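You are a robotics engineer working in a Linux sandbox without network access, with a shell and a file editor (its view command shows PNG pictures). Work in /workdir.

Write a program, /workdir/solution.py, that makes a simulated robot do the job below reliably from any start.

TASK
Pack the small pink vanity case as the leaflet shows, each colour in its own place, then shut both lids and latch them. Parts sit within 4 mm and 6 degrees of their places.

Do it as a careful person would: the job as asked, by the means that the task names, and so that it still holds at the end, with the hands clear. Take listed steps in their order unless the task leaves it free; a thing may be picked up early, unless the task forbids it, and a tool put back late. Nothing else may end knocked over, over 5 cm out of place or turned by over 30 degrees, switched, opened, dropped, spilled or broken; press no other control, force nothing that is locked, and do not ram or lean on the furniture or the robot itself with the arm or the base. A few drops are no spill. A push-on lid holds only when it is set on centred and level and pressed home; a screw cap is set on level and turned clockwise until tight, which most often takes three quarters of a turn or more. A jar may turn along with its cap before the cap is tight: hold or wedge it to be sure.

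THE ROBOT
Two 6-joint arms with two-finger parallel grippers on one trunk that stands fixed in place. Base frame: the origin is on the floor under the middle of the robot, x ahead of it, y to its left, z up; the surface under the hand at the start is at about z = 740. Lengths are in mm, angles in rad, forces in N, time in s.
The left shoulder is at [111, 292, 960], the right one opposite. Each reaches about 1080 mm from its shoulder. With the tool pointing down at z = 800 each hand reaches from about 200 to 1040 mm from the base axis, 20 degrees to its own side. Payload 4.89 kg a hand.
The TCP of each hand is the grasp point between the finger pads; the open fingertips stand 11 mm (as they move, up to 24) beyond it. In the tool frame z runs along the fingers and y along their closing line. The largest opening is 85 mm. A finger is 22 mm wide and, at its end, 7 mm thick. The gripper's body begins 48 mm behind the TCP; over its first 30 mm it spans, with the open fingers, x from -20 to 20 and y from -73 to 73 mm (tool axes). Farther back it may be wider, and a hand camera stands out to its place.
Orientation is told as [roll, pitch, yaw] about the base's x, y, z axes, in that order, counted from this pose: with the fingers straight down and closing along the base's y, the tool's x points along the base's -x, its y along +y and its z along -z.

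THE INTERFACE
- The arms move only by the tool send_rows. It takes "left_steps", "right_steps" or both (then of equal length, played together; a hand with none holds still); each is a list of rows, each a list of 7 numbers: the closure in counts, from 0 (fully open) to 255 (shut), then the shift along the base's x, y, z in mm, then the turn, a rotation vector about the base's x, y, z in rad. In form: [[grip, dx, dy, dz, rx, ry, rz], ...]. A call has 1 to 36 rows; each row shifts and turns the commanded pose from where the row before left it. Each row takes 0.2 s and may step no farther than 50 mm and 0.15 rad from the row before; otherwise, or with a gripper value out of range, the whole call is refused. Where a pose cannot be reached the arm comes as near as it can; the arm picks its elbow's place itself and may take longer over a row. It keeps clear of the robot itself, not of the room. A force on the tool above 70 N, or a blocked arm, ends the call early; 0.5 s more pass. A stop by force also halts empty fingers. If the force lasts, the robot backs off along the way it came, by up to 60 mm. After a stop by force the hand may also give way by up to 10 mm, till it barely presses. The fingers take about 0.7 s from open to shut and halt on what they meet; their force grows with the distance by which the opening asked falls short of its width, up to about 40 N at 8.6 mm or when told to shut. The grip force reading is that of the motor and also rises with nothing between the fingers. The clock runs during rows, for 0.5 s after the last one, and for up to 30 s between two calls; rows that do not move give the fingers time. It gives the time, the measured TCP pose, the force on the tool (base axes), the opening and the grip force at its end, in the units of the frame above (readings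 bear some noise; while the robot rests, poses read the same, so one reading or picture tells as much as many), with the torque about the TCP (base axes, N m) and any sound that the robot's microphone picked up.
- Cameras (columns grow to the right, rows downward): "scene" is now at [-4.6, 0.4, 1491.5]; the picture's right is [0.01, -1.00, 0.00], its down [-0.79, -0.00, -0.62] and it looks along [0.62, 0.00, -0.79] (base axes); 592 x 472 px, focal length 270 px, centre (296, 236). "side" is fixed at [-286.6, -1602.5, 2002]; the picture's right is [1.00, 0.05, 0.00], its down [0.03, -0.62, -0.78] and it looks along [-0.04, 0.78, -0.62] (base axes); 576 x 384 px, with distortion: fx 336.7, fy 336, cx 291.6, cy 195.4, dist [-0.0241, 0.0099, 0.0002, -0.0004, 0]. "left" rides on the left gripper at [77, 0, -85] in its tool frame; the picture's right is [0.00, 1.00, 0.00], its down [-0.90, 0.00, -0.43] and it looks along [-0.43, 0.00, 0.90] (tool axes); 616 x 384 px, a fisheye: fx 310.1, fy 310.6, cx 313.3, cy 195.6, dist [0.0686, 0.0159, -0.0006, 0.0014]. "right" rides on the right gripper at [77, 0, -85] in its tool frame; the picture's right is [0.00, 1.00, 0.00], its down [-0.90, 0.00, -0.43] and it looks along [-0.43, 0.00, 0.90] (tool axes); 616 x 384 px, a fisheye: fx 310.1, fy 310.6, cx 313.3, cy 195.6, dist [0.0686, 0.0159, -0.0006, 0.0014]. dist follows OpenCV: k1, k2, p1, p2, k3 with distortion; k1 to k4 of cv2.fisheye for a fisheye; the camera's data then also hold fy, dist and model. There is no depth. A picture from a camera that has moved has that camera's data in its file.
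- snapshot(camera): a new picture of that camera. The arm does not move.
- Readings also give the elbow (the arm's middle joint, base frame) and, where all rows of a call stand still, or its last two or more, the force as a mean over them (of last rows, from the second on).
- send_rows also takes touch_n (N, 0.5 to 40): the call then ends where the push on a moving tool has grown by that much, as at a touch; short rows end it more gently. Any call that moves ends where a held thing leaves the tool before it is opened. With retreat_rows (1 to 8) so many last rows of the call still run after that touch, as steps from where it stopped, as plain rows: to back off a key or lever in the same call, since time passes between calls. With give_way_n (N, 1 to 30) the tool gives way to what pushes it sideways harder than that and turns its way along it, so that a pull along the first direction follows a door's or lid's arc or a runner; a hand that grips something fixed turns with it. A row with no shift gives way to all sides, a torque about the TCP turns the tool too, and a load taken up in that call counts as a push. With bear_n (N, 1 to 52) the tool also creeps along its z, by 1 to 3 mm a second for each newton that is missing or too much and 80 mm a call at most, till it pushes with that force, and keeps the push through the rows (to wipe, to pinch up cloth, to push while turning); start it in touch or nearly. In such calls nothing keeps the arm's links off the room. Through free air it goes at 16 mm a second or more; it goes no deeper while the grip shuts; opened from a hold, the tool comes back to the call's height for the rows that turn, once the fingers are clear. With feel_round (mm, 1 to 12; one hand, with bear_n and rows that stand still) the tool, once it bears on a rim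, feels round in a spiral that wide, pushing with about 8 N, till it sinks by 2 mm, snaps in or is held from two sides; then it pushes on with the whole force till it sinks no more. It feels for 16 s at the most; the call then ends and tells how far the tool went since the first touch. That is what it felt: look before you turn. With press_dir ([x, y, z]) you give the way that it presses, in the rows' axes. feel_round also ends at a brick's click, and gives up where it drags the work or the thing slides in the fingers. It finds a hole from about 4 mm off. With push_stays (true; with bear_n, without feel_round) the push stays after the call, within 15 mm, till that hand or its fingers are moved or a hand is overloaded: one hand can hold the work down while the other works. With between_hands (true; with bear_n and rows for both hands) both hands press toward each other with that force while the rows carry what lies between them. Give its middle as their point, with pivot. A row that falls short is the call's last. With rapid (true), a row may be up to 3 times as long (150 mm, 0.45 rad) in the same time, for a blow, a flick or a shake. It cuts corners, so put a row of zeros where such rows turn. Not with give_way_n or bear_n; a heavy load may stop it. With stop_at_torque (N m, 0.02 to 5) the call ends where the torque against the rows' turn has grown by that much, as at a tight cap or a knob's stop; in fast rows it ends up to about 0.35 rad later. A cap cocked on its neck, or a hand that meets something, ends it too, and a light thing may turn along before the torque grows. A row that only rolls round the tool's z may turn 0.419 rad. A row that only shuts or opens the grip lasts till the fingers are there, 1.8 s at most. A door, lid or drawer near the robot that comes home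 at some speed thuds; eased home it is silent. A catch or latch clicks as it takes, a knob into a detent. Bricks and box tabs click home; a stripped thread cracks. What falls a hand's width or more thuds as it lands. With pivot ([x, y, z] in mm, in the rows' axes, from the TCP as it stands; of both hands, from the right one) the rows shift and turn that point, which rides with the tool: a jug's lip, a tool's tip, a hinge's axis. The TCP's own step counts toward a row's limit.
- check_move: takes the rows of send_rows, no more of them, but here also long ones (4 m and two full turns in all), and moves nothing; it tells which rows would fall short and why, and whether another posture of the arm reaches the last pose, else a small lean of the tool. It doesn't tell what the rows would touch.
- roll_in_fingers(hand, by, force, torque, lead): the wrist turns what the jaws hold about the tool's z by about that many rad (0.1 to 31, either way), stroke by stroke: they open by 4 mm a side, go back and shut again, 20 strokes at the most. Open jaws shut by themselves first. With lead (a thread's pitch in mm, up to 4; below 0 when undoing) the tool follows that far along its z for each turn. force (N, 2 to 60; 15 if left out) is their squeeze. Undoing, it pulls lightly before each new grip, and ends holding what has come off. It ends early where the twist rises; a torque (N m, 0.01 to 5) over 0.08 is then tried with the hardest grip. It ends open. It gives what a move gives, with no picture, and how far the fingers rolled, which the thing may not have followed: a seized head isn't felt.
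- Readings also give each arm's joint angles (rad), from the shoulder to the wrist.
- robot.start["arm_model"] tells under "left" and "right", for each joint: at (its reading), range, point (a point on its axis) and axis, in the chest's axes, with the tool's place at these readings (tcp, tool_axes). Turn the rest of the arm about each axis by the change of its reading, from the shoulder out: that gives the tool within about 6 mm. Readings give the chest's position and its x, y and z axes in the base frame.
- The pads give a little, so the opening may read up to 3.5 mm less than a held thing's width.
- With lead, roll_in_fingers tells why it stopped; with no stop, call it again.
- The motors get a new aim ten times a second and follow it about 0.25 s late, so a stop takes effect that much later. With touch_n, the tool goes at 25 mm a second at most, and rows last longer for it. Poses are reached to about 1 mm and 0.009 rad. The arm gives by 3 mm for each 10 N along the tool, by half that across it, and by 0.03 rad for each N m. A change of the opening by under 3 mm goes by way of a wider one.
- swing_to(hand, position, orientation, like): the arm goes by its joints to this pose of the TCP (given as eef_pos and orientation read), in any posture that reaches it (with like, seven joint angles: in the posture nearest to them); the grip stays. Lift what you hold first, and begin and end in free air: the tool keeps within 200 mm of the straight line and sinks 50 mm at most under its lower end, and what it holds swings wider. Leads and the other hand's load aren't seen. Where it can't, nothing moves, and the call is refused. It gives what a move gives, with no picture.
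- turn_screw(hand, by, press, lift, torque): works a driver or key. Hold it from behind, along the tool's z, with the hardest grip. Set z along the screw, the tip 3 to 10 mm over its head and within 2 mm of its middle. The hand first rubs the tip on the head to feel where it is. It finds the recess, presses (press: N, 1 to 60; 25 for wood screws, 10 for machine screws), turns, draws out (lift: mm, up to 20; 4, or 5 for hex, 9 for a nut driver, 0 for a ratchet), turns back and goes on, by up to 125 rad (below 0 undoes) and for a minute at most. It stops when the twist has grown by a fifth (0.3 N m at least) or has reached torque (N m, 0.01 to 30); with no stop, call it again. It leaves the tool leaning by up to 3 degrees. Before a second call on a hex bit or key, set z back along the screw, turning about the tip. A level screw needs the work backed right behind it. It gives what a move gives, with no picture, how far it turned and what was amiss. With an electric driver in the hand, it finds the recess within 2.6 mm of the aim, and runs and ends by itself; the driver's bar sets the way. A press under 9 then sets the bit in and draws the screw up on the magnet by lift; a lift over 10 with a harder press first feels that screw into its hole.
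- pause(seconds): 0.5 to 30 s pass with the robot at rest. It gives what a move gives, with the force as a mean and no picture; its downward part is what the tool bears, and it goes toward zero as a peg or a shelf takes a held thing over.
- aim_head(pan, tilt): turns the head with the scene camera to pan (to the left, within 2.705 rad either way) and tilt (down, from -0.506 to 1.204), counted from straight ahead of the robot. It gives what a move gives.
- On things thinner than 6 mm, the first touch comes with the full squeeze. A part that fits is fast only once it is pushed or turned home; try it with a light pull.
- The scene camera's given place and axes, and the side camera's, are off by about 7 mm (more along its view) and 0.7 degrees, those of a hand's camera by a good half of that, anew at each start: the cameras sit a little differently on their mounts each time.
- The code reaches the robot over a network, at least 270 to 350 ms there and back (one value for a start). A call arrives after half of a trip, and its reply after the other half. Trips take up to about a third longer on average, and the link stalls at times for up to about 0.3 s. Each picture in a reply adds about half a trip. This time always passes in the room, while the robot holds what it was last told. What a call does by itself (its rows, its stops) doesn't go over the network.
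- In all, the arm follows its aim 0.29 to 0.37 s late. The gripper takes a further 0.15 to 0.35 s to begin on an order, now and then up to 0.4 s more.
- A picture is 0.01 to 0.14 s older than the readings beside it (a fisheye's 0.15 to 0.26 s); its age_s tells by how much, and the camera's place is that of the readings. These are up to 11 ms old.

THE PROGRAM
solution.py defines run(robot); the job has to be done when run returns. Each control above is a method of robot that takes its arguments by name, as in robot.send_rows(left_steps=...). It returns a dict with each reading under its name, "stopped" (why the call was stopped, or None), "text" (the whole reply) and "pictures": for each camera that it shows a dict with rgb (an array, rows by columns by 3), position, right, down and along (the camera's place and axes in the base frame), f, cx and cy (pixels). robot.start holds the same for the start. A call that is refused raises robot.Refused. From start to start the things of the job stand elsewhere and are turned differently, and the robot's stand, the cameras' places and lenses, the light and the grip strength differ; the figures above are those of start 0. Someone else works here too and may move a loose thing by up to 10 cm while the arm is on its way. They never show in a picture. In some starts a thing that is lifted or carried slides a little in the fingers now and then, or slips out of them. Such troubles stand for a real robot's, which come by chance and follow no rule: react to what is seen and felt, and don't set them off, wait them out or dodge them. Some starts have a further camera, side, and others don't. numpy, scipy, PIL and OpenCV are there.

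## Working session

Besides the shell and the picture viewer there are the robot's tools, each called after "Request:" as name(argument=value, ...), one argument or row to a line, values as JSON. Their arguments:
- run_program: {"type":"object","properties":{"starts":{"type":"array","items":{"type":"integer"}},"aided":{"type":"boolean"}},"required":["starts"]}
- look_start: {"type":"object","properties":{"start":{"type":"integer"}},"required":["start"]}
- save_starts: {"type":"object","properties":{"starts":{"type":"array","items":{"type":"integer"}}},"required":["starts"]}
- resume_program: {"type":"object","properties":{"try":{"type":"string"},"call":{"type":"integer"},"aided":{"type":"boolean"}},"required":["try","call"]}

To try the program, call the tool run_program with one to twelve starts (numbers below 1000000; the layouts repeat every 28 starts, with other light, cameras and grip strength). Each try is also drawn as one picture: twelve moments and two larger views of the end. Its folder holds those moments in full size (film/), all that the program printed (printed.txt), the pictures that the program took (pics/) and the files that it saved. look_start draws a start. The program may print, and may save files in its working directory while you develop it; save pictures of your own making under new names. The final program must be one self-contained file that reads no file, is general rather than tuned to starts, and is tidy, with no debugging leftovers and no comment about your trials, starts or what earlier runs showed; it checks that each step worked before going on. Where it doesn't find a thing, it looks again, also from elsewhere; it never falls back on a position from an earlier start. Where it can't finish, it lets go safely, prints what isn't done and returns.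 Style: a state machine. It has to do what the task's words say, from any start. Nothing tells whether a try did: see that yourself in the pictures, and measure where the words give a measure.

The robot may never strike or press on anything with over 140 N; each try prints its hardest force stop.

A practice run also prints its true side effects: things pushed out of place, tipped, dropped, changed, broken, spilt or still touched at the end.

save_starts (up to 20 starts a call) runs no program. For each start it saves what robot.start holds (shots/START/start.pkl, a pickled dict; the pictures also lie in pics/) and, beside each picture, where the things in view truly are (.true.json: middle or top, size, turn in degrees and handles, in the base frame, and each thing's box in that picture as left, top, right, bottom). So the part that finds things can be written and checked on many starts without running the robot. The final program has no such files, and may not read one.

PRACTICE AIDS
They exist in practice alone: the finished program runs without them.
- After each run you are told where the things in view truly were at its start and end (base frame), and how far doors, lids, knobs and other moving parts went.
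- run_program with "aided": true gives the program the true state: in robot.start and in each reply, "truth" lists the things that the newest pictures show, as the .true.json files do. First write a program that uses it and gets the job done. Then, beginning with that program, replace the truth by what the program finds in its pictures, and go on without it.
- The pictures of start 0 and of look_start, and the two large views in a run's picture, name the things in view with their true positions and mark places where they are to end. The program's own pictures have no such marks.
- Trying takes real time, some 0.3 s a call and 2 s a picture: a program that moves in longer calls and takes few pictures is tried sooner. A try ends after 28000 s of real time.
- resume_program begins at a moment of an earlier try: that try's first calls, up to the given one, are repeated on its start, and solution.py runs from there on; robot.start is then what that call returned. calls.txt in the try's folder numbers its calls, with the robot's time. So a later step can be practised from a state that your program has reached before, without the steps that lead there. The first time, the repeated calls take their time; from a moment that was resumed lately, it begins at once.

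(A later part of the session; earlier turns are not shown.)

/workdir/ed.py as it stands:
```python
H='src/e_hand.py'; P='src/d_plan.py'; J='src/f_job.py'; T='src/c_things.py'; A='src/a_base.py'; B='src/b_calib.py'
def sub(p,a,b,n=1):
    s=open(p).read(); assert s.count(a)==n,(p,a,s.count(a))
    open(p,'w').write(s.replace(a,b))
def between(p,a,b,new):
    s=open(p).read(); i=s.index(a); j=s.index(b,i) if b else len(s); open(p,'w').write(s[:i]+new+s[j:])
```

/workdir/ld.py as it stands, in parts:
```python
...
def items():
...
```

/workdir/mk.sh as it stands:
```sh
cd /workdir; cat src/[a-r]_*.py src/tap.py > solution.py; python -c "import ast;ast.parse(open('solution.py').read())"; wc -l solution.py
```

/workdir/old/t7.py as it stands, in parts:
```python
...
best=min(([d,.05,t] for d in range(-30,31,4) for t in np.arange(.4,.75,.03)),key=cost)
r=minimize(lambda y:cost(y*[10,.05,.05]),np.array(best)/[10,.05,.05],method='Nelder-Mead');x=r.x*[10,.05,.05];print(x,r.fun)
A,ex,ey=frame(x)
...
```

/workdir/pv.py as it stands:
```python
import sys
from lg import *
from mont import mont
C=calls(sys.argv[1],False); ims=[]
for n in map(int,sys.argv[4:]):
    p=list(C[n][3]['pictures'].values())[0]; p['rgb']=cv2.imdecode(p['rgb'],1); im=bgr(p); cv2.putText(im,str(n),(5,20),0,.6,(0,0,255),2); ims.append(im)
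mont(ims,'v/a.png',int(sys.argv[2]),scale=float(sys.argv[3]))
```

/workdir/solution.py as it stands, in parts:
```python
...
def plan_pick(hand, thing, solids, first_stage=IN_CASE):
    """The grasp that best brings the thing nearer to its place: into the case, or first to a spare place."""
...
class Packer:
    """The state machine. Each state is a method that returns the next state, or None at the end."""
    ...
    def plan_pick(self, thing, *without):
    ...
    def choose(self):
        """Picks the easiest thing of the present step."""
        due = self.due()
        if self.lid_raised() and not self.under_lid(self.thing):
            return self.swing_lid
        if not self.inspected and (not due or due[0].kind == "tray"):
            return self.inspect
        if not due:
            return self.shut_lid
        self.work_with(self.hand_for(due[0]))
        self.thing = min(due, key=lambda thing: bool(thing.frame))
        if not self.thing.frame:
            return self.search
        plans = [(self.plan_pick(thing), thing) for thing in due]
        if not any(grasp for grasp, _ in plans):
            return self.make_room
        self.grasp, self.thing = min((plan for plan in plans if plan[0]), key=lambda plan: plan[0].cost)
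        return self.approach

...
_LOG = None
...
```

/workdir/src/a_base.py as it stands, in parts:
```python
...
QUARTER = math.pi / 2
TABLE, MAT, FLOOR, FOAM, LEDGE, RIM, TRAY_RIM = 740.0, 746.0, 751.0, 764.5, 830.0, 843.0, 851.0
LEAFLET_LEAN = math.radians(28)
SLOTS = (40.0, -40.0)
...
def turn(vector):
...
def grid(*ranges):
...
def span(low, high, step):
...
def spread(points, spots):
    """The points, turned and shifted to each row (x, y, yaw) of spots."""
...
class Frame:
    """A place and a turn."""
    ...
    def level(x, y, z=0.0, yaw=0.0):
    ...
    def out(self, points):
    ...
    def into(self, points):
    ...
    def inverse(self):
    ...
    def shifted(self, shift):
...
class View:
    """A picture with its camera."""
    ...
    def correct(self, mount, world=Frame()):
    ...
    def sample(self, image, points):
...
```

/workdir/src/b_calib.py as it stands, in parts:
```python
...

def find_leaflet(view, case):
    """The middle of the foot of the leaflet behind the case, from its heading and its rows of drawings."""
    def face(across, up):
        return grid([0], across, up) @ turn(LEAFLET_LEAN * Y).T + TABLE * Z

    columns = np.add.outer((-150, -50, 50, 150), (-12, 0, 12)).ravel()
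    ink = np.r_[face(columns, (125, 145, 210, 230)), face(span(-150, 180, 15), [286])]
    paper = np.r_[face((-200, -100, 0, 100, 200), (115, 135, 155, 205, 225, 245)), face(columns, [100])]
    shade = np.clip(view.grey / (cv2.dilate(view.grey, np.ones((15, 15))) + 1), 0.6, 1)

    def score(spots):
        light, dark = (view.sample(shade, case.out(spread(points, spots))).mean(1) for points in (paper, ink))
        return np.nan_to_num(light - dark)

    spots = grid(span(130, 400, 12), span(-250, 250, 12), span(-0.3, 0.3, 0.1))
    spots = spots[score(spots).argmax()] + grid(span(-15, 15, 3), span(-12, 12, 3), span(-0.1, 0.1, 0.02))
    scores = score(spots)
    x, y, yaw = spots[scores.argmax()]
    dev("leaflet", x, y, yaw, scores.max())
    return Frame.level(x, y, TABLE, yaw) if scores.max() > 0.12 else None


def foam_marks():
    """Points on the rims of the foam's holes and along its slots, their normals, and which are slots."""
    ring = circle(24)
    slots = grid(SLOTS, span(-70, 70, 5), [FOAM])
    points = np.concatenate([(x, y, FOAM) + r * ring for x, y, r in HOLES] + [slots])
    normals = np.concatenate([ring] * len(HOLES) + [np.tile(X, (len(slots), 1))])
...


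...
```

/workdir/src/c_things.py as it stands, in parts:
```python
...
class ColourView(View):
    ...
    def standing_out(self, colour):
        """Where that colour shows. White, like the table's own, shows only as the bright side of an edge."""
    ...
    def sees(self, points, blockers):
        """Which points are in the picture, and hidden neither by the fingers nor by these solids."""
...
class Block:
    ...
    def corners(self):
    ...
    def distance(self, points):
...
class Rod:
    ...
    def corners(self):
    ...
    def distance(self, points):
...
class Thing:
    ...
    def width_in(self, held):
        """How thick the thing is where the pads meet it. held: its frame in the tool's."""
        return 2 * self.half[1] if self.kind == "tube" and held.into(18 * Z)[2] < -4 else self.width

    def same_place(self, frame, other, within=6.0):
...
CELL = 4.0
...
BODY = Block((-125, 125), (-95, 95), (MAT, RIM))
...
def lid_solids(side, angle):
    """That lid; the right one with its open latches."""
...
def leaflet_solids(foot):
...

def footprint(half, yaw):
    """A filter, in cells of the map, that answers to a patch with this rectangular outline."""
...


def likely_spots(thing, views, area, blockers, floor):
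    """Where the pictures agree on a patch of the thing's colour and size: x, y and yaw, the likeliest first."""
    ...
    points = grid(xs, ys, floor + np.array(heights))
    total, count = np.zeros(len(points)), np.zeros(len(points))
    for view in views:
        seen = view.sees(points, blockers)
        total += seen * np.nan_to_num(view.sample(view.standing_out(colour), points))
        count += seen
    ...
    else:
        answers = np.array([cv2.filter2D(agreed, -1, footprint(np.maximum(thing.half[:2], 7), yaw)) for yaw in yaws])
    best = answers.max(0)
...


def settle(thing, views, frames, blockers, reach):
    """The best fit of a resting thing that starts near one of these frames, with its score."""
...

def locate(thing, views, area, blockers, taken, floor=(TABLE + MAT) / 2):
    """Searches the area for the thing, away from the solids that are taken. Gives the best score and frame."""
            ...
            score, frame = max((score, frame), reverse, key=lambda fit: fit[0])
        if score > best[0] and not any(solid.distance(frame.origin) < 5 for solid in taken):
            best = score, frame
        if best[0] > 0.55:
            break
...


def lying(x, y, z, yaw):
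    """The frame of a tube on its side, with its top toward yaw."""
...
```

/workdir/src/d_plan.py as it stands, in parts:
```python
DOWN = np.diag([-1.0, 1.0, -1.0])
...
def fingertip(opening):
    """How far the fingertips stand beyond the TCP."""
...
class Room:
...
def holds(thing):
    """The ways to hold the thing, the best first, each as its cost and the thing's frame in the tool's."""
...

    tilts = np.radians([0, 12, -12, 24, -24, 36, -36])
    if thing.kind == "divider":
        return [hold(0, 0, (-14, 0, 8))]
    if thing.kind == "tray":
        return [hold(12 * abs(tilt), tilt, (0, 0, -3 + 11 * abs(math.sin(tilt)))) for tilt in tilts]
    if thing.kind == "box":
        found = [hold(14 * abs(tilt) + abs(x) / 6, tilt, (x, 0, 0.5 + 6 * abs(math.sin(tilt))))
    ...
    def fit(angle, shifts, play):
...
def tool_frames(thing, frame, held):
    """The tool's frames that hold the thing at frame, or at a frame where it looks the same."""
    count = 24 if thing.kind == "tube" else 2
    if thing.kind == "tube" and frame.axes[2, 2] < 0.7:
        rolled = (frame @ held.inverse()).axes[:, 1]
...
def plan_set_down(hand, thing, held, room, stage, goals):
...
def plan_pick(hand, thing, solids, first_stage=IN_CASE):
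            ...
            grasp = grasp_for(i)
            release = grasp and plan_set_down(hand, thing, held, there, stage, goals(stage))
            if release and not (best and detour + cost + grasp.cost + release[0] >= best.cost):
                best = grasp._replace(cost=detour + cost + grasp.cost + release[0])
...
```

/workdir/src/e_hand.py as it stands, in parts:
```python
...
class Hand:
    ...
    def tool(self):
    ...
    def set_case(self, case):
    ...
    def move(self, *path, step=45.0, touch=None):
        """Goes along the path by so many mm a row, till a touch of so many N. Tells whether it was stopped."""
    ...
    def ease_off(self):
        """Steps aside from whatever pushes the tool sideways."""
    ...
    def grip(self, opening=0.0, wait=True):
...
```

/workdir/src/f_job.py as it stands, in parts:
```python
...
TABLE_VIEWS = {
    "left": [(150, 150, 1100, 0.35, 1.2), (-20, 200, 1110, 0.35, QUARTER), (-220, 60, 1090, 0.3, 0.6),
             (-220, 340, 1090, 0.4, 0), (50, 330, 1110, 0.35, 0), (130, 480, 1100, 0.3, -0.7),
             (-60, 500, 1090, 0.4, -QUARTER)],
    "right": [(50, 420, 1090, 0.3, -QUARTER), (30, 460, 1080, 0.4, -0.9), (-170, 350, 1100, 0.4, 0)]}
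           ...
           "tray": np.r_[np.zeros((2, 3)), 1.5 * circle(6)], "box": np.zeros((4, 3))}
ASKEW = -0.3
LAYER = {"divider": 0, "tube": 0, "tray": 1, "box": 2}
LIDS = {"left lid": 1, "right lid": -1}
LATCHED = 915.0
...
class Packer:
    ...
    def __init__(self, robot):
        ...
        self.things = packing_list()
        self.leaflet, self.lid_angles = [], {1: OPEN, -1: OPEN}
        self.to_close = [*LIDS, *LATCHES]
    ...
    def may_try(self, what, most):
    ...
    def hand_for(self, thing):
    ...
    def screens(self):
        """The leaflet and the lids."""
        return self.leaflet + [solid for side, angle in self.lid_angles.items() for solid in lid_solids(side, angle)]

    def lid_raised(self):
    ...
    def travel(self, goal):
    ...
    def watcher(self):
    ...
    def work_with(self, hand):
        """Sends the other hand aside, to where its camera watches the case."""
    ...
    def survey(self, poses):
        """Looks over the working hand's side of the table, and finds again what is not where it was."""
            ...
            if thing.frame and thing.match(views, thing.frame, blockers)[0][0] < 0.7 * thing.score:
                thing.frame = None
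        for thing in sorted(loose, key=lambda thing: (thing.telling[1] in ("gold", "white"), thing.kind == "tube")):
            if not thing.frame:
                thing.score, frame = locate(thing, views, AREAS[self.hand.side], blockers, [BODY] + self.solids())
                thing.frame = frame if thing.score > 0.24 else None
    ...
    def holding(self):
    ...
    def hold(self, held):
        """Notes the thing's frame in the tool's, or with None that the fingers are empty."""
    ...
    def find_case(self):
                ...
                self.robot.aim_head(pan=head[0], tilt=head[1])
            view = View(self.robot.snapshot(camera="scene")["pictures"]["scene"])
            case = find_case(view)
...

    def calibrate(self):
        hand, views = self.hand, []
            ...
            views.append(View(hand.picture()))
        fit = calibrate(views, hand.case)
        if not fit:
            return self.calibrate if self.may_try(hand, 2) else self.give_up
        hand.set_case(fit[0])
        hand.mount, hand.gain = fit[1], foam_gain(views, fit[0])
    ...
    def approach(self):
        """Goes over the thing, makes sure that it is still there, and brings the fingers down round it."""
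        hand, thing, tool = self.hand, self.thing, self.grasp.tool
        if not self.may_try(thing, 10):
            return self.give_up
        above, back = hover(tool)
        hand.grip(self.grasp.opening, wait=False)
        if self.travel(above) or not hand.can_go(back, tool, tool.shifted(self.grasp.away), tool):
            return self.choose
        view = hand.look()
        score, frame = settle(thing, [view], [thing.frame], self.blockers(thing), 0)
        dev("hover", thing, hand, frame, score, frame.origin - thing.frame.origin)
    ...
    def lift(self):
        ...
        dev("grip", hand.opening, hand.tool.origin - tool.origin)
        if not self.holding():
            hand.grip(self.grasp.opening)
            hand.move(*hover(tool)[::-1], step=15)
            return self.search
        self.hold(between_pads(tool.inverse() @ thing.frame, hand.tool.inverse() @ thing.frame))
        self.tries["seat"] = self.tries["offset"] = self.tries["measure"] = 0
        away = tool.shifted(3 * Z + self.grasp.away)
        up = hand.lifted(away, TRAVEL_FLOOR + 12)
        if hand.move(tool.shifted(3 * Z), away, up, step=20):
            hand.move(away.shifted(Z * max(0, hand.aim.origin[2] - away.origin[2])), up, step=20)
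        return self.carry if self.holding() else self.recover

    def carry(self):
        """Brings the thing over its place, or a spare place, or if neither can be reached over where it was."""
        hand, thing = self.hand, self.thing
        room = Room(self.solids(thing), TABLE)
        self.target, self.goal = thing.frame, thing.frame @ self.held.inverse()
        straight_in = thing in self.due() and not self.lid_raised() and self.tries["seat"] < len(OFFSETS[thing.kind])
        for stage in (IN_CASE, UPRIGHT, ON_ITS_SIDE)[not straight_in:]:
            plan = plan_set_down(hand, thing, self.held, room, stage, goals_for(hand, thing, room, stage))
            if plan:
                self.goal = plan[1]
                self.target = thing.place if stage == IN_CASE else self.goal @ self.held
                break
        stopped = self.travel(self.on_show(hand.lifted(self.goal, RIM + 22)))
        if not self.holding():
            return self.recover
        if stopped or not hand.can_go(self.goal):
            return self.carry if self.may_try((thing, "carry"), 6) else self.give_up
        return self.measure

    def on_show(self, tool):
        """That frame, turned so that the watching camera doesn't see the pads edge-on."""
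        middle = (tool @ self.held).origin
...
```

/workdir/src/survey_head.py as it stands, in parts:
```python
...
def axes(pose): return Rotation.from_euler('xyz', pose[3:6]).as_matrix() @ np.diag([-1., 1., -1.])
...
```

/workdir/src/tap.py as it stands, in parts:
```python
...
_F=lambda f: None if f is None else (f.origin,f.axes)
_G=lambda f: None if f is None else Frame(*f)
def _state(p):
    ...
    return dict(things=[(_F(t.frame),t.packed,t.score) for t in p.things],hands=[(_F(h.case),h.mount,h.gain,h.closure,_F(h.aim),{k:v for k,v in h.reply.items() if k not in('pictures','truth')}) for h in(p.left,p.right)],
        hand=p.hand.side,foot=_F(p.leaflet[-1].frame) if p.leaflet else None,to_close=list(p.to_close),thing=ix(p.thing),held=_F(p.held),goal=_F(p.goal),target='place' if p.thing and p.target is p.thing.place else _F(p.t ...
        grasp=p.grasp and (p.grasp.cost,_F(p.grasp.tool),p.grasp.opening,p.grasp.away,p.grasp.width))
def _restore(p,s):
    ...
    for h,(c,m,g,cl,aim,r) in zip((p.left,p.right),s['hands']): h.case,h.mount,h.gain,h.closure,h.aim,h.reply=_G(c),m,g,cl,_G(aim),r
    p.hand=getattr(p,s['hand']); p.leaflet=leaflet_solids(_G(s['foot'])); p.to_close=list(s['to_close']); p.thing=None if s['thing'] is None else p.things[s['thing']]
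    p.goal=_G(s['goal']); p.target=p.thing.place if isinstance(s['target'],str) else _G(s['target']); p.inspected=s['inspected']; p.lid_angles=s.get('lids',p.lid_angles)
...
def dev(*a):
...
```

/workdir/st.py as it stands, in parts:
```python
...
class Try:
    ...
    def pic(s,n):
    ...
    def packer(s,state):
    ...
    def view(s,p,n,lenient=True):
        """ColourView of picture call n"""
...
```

View /workdir/v/a.png

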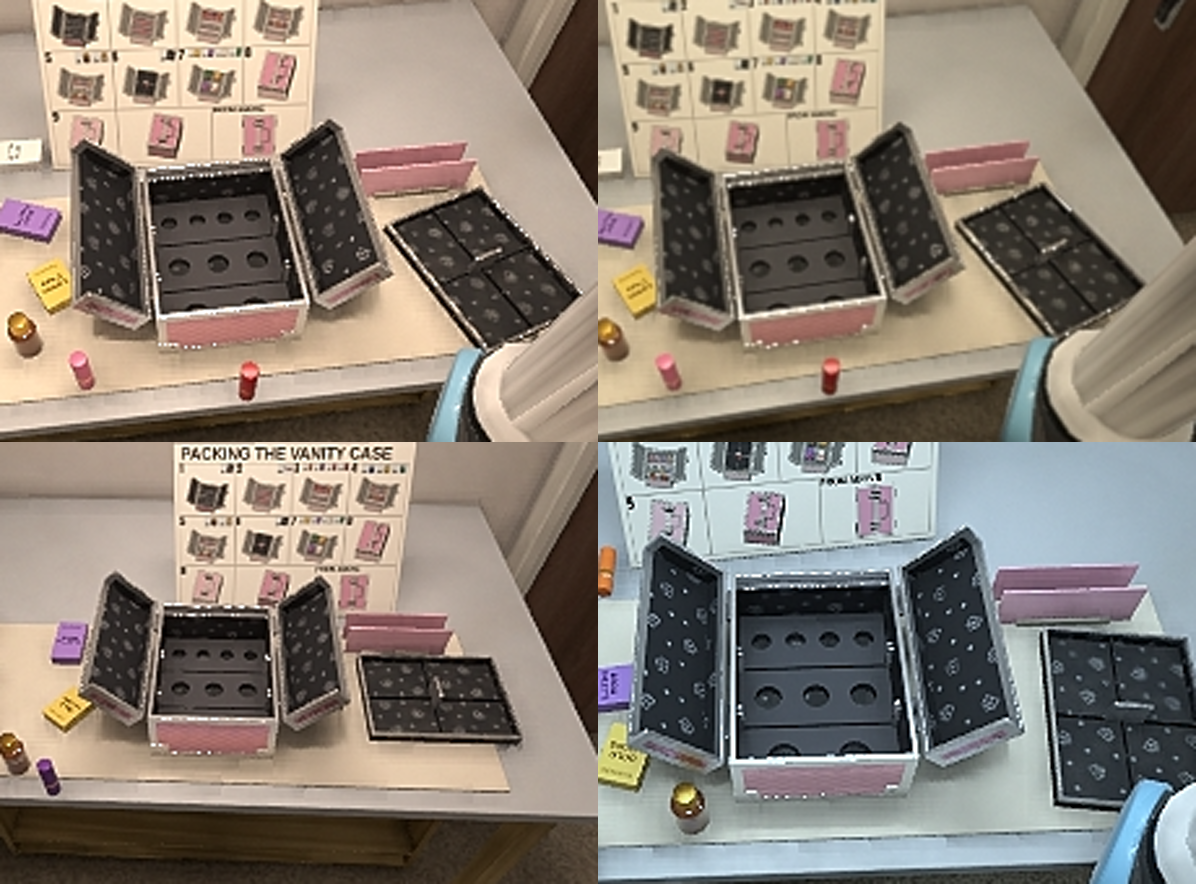

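```bash
cd /workdir && python pv.py runs/026_start97 4 0.6 5 7 9 11 13 15 17 25 32 34 36 38 40 42 44 46
```

```text
(no output)
```

View /workdir/v/a.png

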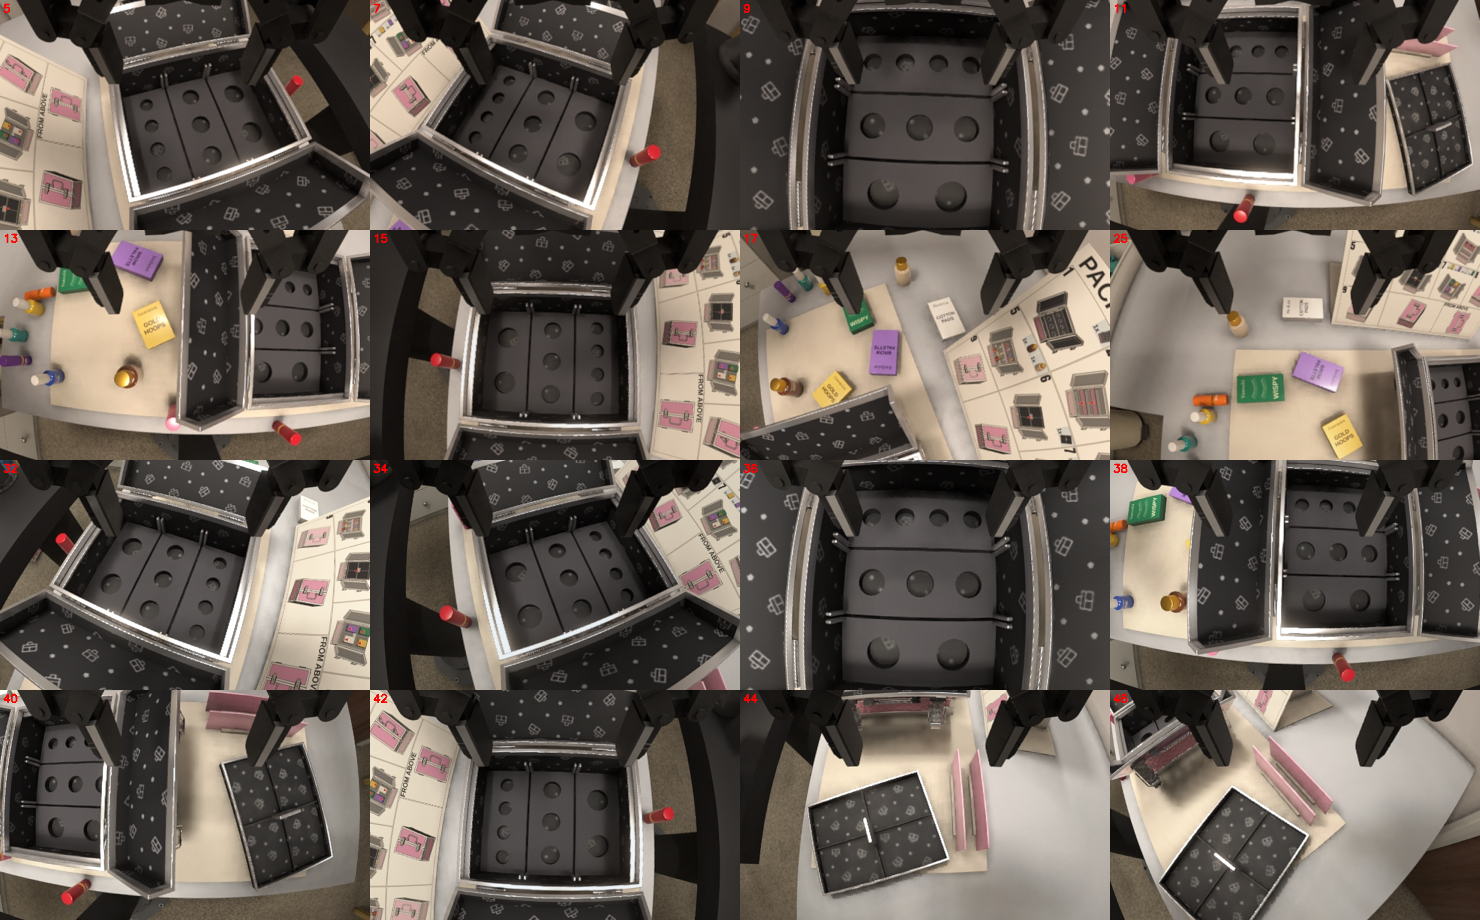

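```bash
cd /workdir && cat > t18.py <<'E'
from st import *
from scipy.optimize import minimize
def face(a,u,lean=LEAFLET_LEAN): return grid([0],a,u)@turn(lean*Y).T
def load(d):
    T=Try(d); s=[x for x in T.S if x[1]=='choose'][0]; p=T.packer(s[2])
    return T,p,[T.view(p,n,False) for n in (5,7,15,17,25,32,42)]
T,p,V=load('runs/026_start97')
A,U=span(230,-230,2),span(320,-10,2)
def rect(v,x,A=A,U=U):
    P=Frame.level(x[0],x[1],TABLE,x[2]/200).out(face(A,U,x[3]/200))
    im=v.sample(v.even,P); im[~v.sees(P,[BODY]+p.screens()[3:])]=np.nan
    return im.reshape(len(A),len(U),3).transpose(1,0,2)
def cost(x):
    I=np.array([rect(v,x,span(190,-190,4),span(200,20,4)) for v in V]); I=I/np.nanmedian(I,axis=(1,2,3),keepdims=True)
    return np.nanmean(abs(I-np.nanmean(I,0))[:,np.isfinite(I[...,0]).sum(0)>1])
import warnings; warnings.simplefilter('ignore')
r=minimize(cost,[225,35,-20,LEAFLET_LEAN*200],method='Nelder-Mead',options=dict(initial_simplex=np.array([225,35,-20,LEAFLET_LEAN*200])+np.r_[[np.zeros(4)],10*np.eye(4)*[1,.01,1,1]],xatol=.3)); x=r.x; print(x,np.degrees(x[3]/200),x[2]/200,r.fun)
A,U=span(230,-230,.5),span(320,-10,.5)
I=np.nan_to_num(np.nanmedian([rect(v,x,A,U) for v in V],0)); im=np.ascontiguousarray((np.clip(I/1.5,0,1)*255).astype(np.uint8)[:,:,::-1])
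for a in range(-200,201,50): cv2.putText(im,str(a),(int((230-a)*2),655),0,.4,(255,0,0)); cv2.line(im,(int((230-a)*2),630),(int((230-a)*2),660),(255,0,0))
for u in range(0,301,50): cv2.putText(im,str(u),(0,int((320-u)*2)),0,.4,(255,0,0)); cv2.line(im,(0,int((320-u)*2)),(40,int((320-u)*2)),(255,0,0))
cv2.imwrite('v/a.png',im)
E
export OMP_NUM_THREADS=1 OPENBLAS_NUM_THREADS=1; timeout 500 python t18.py
```

```text
[209.35  35.04 -15.99 106.91] 30.626615513965266 -0.0799604464775196 0.05565619841217995
```

View /workdir/v/a.png

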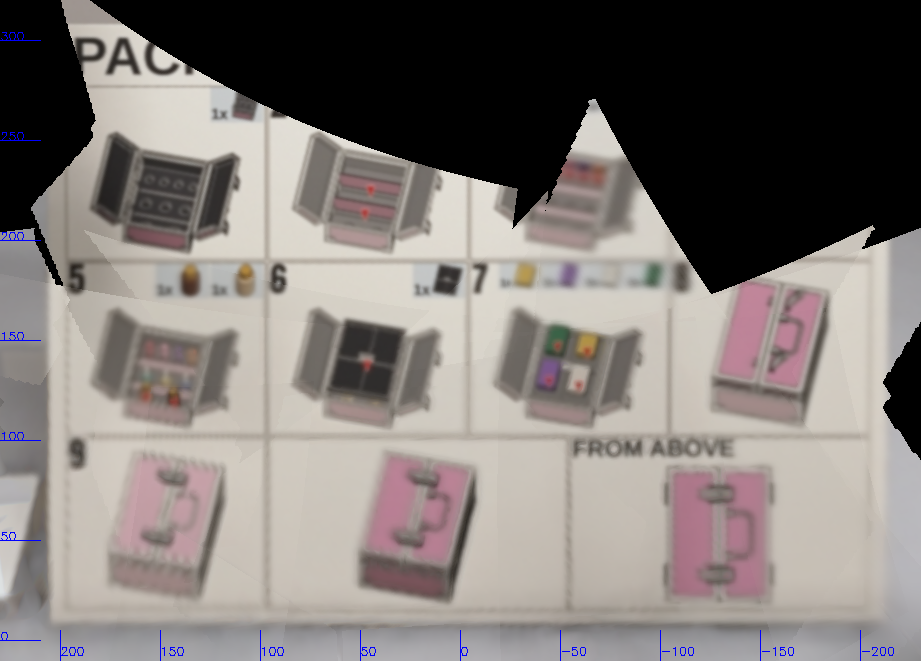

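```bash
cd /workdir && cp -r src old/src_v4 && python - <<'E'
from ed import *
between(B,"def find_leaflet(view, case):","def foam_marks",'''def find_leaflet(views, case):
    """The middle of the foot of the leaflet behind the case, from its four pink drawings of the shut case."""
    drawings = np.array([(0, 150, 58), (0, 25, 57), (0, -126, 53), (0, -151, 143)])
    inner = np.r_[grid([0], (-15, 15), (-12, 0, 12)), grid([0], [0], (-26, 26))]
    outer = np.r_[grid([0], (-36, 36), (-12, 0, 12)), grid([0], [0], (-39, 39))]
    points = (drawings[:, None] + np.r_[inner, outer]).reshape(-1, 3) @ turn(LEAFLET_LEAN * Y).T + TABLE * Z
    pinks = [cv2.GaussianBlur(view.rgb @ np.float32([0.5, -1, 0.5]) / (view.grey + 40), (0, 0), 2) for view in views]

    def score(spots):
        places = case.out(spread(points, spots))
        seen = np.array([view.sample(pink, places) for view, pink in zip(views, pinks)])
        pink = (np.nansum(seen, 0) / (np.isfinite(seen).sum(0) + 0.3)).reshape(len(spots), len(drawings), 2, -1)
        return np.sqrt(np.maximum(pink.mean(3) @ (1, -1), 0)).mean(1) ** 2

    spots = grid(span(140, 340, 10), span(-250, 250, 12), span(-0.36, 0.36, 0.09))
    spots = spots[score(spots).argmax()] + grid(span(-12, 12, 2), span(-12, 12, 2), span(-0.1, 0.1, 0.02))
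    scores = score(spots)
    x, y, yaw = spots[scores.argmax()]
    dev("leaflet", x, y, yaw, scores.max())
    return Frame.level(x, y, TABLE, yaw) if scores.max() > 0.02 else None


''')
sub(A,"math.radians(28)","math.radians(30)")
E
cat > t19.py <<'E'
from st import *
R={}
for d in sorted(sum((glob.glob('runs/%s*'%r) for r in sys.argv[1:]),[])):
    try: T=Try(d); s=[x for x in T.S if x[1]=='choose'][0]; p=T.packer(s[2])
    except Exception as e: continue
    k=5 if d<'runs/022' else 6
    ns=[c[0] for c in T.C if c[1]=='snapshot' and c[2]['camera']=='left'][:k]
    V=[View(T.pic(n)).correct(p.left.mount) for n in ns]; t0=time.time()
    f=find_leaflet(V,p.left.case); s=int(d.split('start')[1])
    R.setdefault(s%28,[]).append('%d%s: %s'%(s,'*'*(k==5),NOTE.lines[-1][8:]))
for k in sorted(R): print(k,' | '.join(R[k]))
print(time.time()-t0)
E
export OMP_NUM_THREADS=1 OPENBLAS_NUM_THREADS=1; timeout 550 python t19.py 018 019 022 025 026
```

```text
0 56*: 212.00 -31.71 0.05 0.09
1 57*: 228.00 -13.90 -0.03 0.09
2 58*: 236.00 -2.00 0.11 0.05
3 59*: 242.00 31.71 -0.19 0.09
4 60*: 218.00 -93.24 0.06 0.09
5 61*: 222.00 -83.33 -0.07 0.09
6 90: 206.00 -130.95 0.04 0.06
7 91: 188.00 -49.62 -0.02 0.08
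8 92: 228.00 -85.33 -0.09 0.10
9 93: 216.00 -31.71 -0.07 0.10
10 94: 228.00 2.00 -0.09 0.08
11 95: 220.00 -23.81 -0.03 0.10
12 96: 240.00 -7.90 0.13 0.07
13 97: 214.00 33.71 -0.09 0.09
14 42*: 246.00 55.52 -0.21 0.08 | 98: 244.00 55.52 -0.21 0.08
15 43*: 234.00 -69.43 0.09 0.09 | 99: 234.00 -69.43 0.09 0.08
16 100: 236.00 -75.43 0.16 0.09
17 45*: 242.00 33.71 0.04 0.06 | 101: 240.00 31.71 0.11 0.07
18 102: 240.00 -43.62 0.05 0.07
19 47*: 208.00 -11.90 0.07 0.09
20 48*: 242.00 -7.90 -0.09 0.07
21 49*: 238.00 -9.90 0.11 0.08
22 50*: 224.00 -19.81 -0.16 0.10
23 51*: 228.00 79.33 -0.07 0.06
24 52*: 218.00 -11.90 0.09 0.08
25 53*: 202.00 27.81 -0.02 0.08
26 54*: 218.00 -31.71 0.02 0.10
27 55*: 240.00 19.81 0.13 0.06
0.8678817749023438
```

```bash
cd /workdir && python - <<'E'
from ed import *
# leaflet
between(J,'''            view = View(self.robot.snapshot(camera="scene")''','''    def calibrate(self):''','''            case = find_case(View(self.robot.snapshot(camera="scene")["pictures"]["scene"]))
            if case:
                for hand in (self.left, self.right):
                    hand.set_case(case)
                return self.calibrate
        print("The case was not found.")
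        return None

''')
sub(J,'''        fit = calibrate(views, hand.case)
        if not fit:
''','''        fit = calibrate(views, hand.case)
        self.leaflet = self.leaflet or fit and find_leaflet(views, fit[0])
        if not (fit and self.leaflet):
''')
sub(J,"self.leaflet, self.lid_angles = [], {","self.leaflet, self.lid_angles = None, {")
sub(J,'''        return self.leaflet + [solid for side, angle in self.lid_angles.items() for solid in lid_solids(side, angle)]
''','''        lids = [solid for side, angle in self.lid_angles.items() for solid in lid_solids(side, angle)]
        return lids + (leaflet_solids(self.leaflet) if self.leaflet else [])
''')
sub('src/tap.py',"foot=_F(p.leaflet[-1].frame) if p.leaflet else None","foot=_F(p.leaflet)")
sub('src/tap.py',"p.leaflet=leaflet_solids(_G(s['foot']))","p.leaflet=_G(s['foot'])")
# finding fallen dividers
between(T,"def likely_spots(","    total, count =",'''def likely_spots(thing, views, area, blockers, heights, half):
    """Where the pictures agree on a patch of the thing's colour and this size: x, y and yaw, the likeliest first."""
    xs, ys = (np.arange(*limits, CELL) for limits in area)
    points = grid(xs, ys, heights)
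''')
sub(T,"view.standing_out(colour), points","view.standing_out(thing.telling[1]), points")
sub(T,"footprint(np.maximum(thing.half[:2], 7), yaw)","footprint(half, yaw)")
between(T,"def locate(","        if score > best[0]",'''def patches(thing):
    """For each way in which the thing may rest: the heights and half size of the patch that tells it."""
    if thing.kind == "divider":
        return [([45], (89, 7)), ([5], (89, 30))]
    middle = thing.telling[0].corners()[:, 2].mean() + thing.half[2]
    return [([thing.half[0], middle] if thing.kind == "tube" else [middle], thing.half[:2])]


def resting_frames(thing, x, y, yaw, floor):
    """The frames in which the thing may rest with its telling patch here, the upright one first."""
    frames = [Frame.level(x, y, floor + thing.half[2], yaw)]
    if thing.kind == "tube":
        middle = Frame(-thing.telling[0].corners().mean(0))
        frames += [lying(x, y, floor + thing.half[0], way) @ middle for way in np.arange(20) * math.pi / 10]
    if thing.kind == "divider":
        frames += [Frame.level(x, y, floor + 2 + 28 * math.cos(lean), yaw) @ Frame(axes=turn(lean * X))
                   for lean in (QUARTER, *np.outer((1, -1), (0.3, 0.6, 0.9, 1.2)).flat)]
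    return frames


def locate(thing, views, area, blockers, taken, floor=(TABLE + MAT) / 2):
    """Searches the area for the thing, away from the solids that are taken. Gives the best score and frame."""
    def spots():
        for heights, half in patches(thing):
            yield from [spot for spot in likely_spots(thing, views, area, blockers, floor + np.array(heights), half)
                        if all(solid.distance(np.r_[spot[:2], solid.frame.origin[2]]) > 2 for solid in taken)][:6]

    best = 0.0, None
    for spot in spots():
        reach = 9 if thing.kind in ("tray", "box") else 18
        score, frame = settle(thing, views, resting_frames(thing, *spot, floor), blockers, reach)
        if thing.kind == "tube" and frame.axes[2, 2] < 0.5:
            reverse = settle(thing, views, [frame @ Frame(axes=turn(math.pi * Y))], blockers, 0)
            dev("ends", thing.name, score, reverse[0])
            score, frame = max((score, frame), reverse, key=lambda fit: fit[0])
''')
sub(T,"        if best[0] > 0.55:","        if best[0] > (0.7 if thing.kind == \"box\" else 0.55):")
sub(T,'''        return 2 * self.half[1] if self.kind == "tube" and held.into(18 * Z)[2] < -4 else self.width
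''','''        if abs(held.axes[1, 2]) > 0.7:
            return 2 * self.half[2]
        return 2 * self.half[1] if self.kind == "tube" and held.into(18 * Z)[2] < -4 else self.width
''')
# holds
sub(P,'''        return [hold(0, 0, (-14, 0, 8))]
''','''        by_edges = [(40 - x / 10, Frame((x, 0, fingertip(60) - 1), turn(QUARTER * X))) for x in (70, 55, 40)]
        return [hold(0, 0, (-14, 0, 8))] + by_edges
''')
sub(P,'''    count = 24 if thing.kind == "tube" else 2
''','''    if thing.kind == "divider":
        tools = (frame @ Frame(axes=turn(math.pi * axis)) @ held.inverse() for axis in (0 * X, X, Y, Z))
        return [tool for tool in tools if tool.axes[2, 2] < -0.48]
    count = 24 if thing.kind == "tube" else 2
''')
sub(P,'''            release = grasp and plan_set_down(hand, thing, held, there, stage, goals(stage))
''','''            held = ways[0][1] if thing.kind == "divider" else held
            release = grasp and plan_set_down(hand, thing, held, there, stage, goals(stage))
''')
# job
sub(J,'''        thing.frame = None
        self.survey(TABLE_VIEWS[self.hand.side])
''','''        thing.frame = None
        self.work_with(self.hand_for(thing))
        self.survey(TABLE_VIEWS[self.hand.side])
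''')
sub(J,'''        hand, thing, tool = self.hand, self.thing, self.grasp.tool
        hand.grip()
''','''        hand, thing, tool = self.hand, self.thing, self.grasp.tool
        flat = thing.kind == "divider" and self.grasp.width > thing.width
        if flat:
            # It is so thin that the fingertips have to close right on the table, which they feel for.
            hand.grip(self.grasp.width + 6)
            hand.move(tool.shifted(9 * tool.axes[:, 2]), step=0.8, touch=4)
            hand.move(hand.aim.shifted(-1.0 * tool.axes[:, 2]), step=1)
        hand.grip()
''')
sub(J,'''        return self.carry if self.holding() else self.recover

''','''        if not self.holding():
            return self.recover
        return self.hand_over if flat else self.carry

    def hand_over(self):
        """Passes a divider that is held by its edges to the other hand, which takes it by its faces."""
        giver, taker, thing = self.hand, self.watcher(), self.thing
        stopped = self.travel(Frame(HAND_OVER, turn(-giver.outward * math.pi / 4 * X) @ DOWN))
        if not self.holding():
            return self.recover
        if stopped or not self.may_try("hand over", 4):
            return self.give_up
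        held = holds(thing)[0][1]
        pinch = min(tool_frames(thing, giver.tool @ self.held, held), key=lambda tool: tool.axes[0, 0])
        back = pinch.shifted(-70 * pinch.axes[:, 2])
        taker.grip(30, wait=False)
        if not (taker.move(back.shifted(-40 * pinch.axes[:, 2]), back) or taker.move(pinch, step=5, touch=5)):
            taker.grip()
            taker.ease_off()
        dev("taken", taker.opening, taker.force, taker.tool.origin - pinch.origin)
        if not taker.holds(thing.width):
            taker.grip(30)
            taker.move(back, step=15)
            return self.hand_over
        giver.grip(75)
        giver.move(giver.aim.shifted(-80 * giver.aim.axes[:, 2]), step=15)
        self.hold(None)
        self.work_with(taker)
        self.hold(held)
        self.grasp, thing.frame = self.grasp._replace(width=thing.width), thing.place
        return self.carry

''')
sub(J,"ASKEW = -0.3\n","ASKEW = -0.3\nHAND_OVER = (10, 0, 1030)\n")
E
sh mk.sh; python pv.py runs/027_start0 2 1 44 46 56 58
```

```text
1740 solution.py
```

View /workdir/v/a.png

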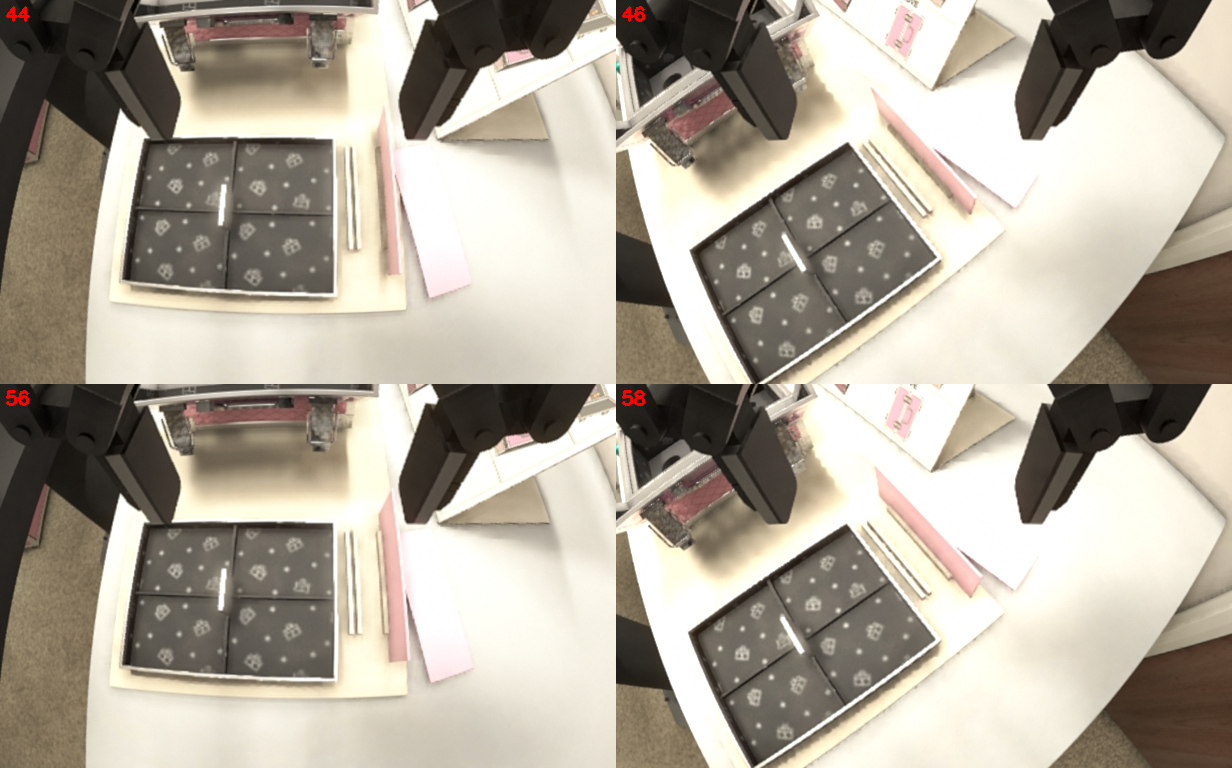

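```bash
cd /workdir && python - <<'E'
from ed import *
sub(J,'''        self.thing = min(due, key=lambda thing: bool(thing.frame))
        if not self.thing.frame:
            return self.search
        plans = [(self.plan_pick(thing), thing) for thing in due]
''','''        found = [thing for thing in due if thing.frame]
        self.thing = next((thing for thing in due if not (thing.frame or self.tries[thing, "missing"])), (found or due)[0])
        if not self.thing.frame:
            return self.search
        plans = [(self.plan_pick(thing), thing) for thing in found]
''')
E
cat > drop2.py <<'E'
KINDS=('divider',); MAXDROPS=2; ROWS=range(1,8)
_sch=Packer.search
def _se(self):
    r=_sch(self); C=self.right.case.origin
    for x in {tuple(x['centre']):x for x in _LOG.truth}.values():
        if self.thing.kind in x['name']: dev('LANDED',x['name'],np.array(x['centre'])-C,'tilt',x['tilt'],'yaw',x['yaw'])
    return r
_se.__name__='search'; Packer.search=_se
E
sh mk.sh; cat drop_tail.py drop2.py >> solution.py
```

```text
1741 solution.py
```

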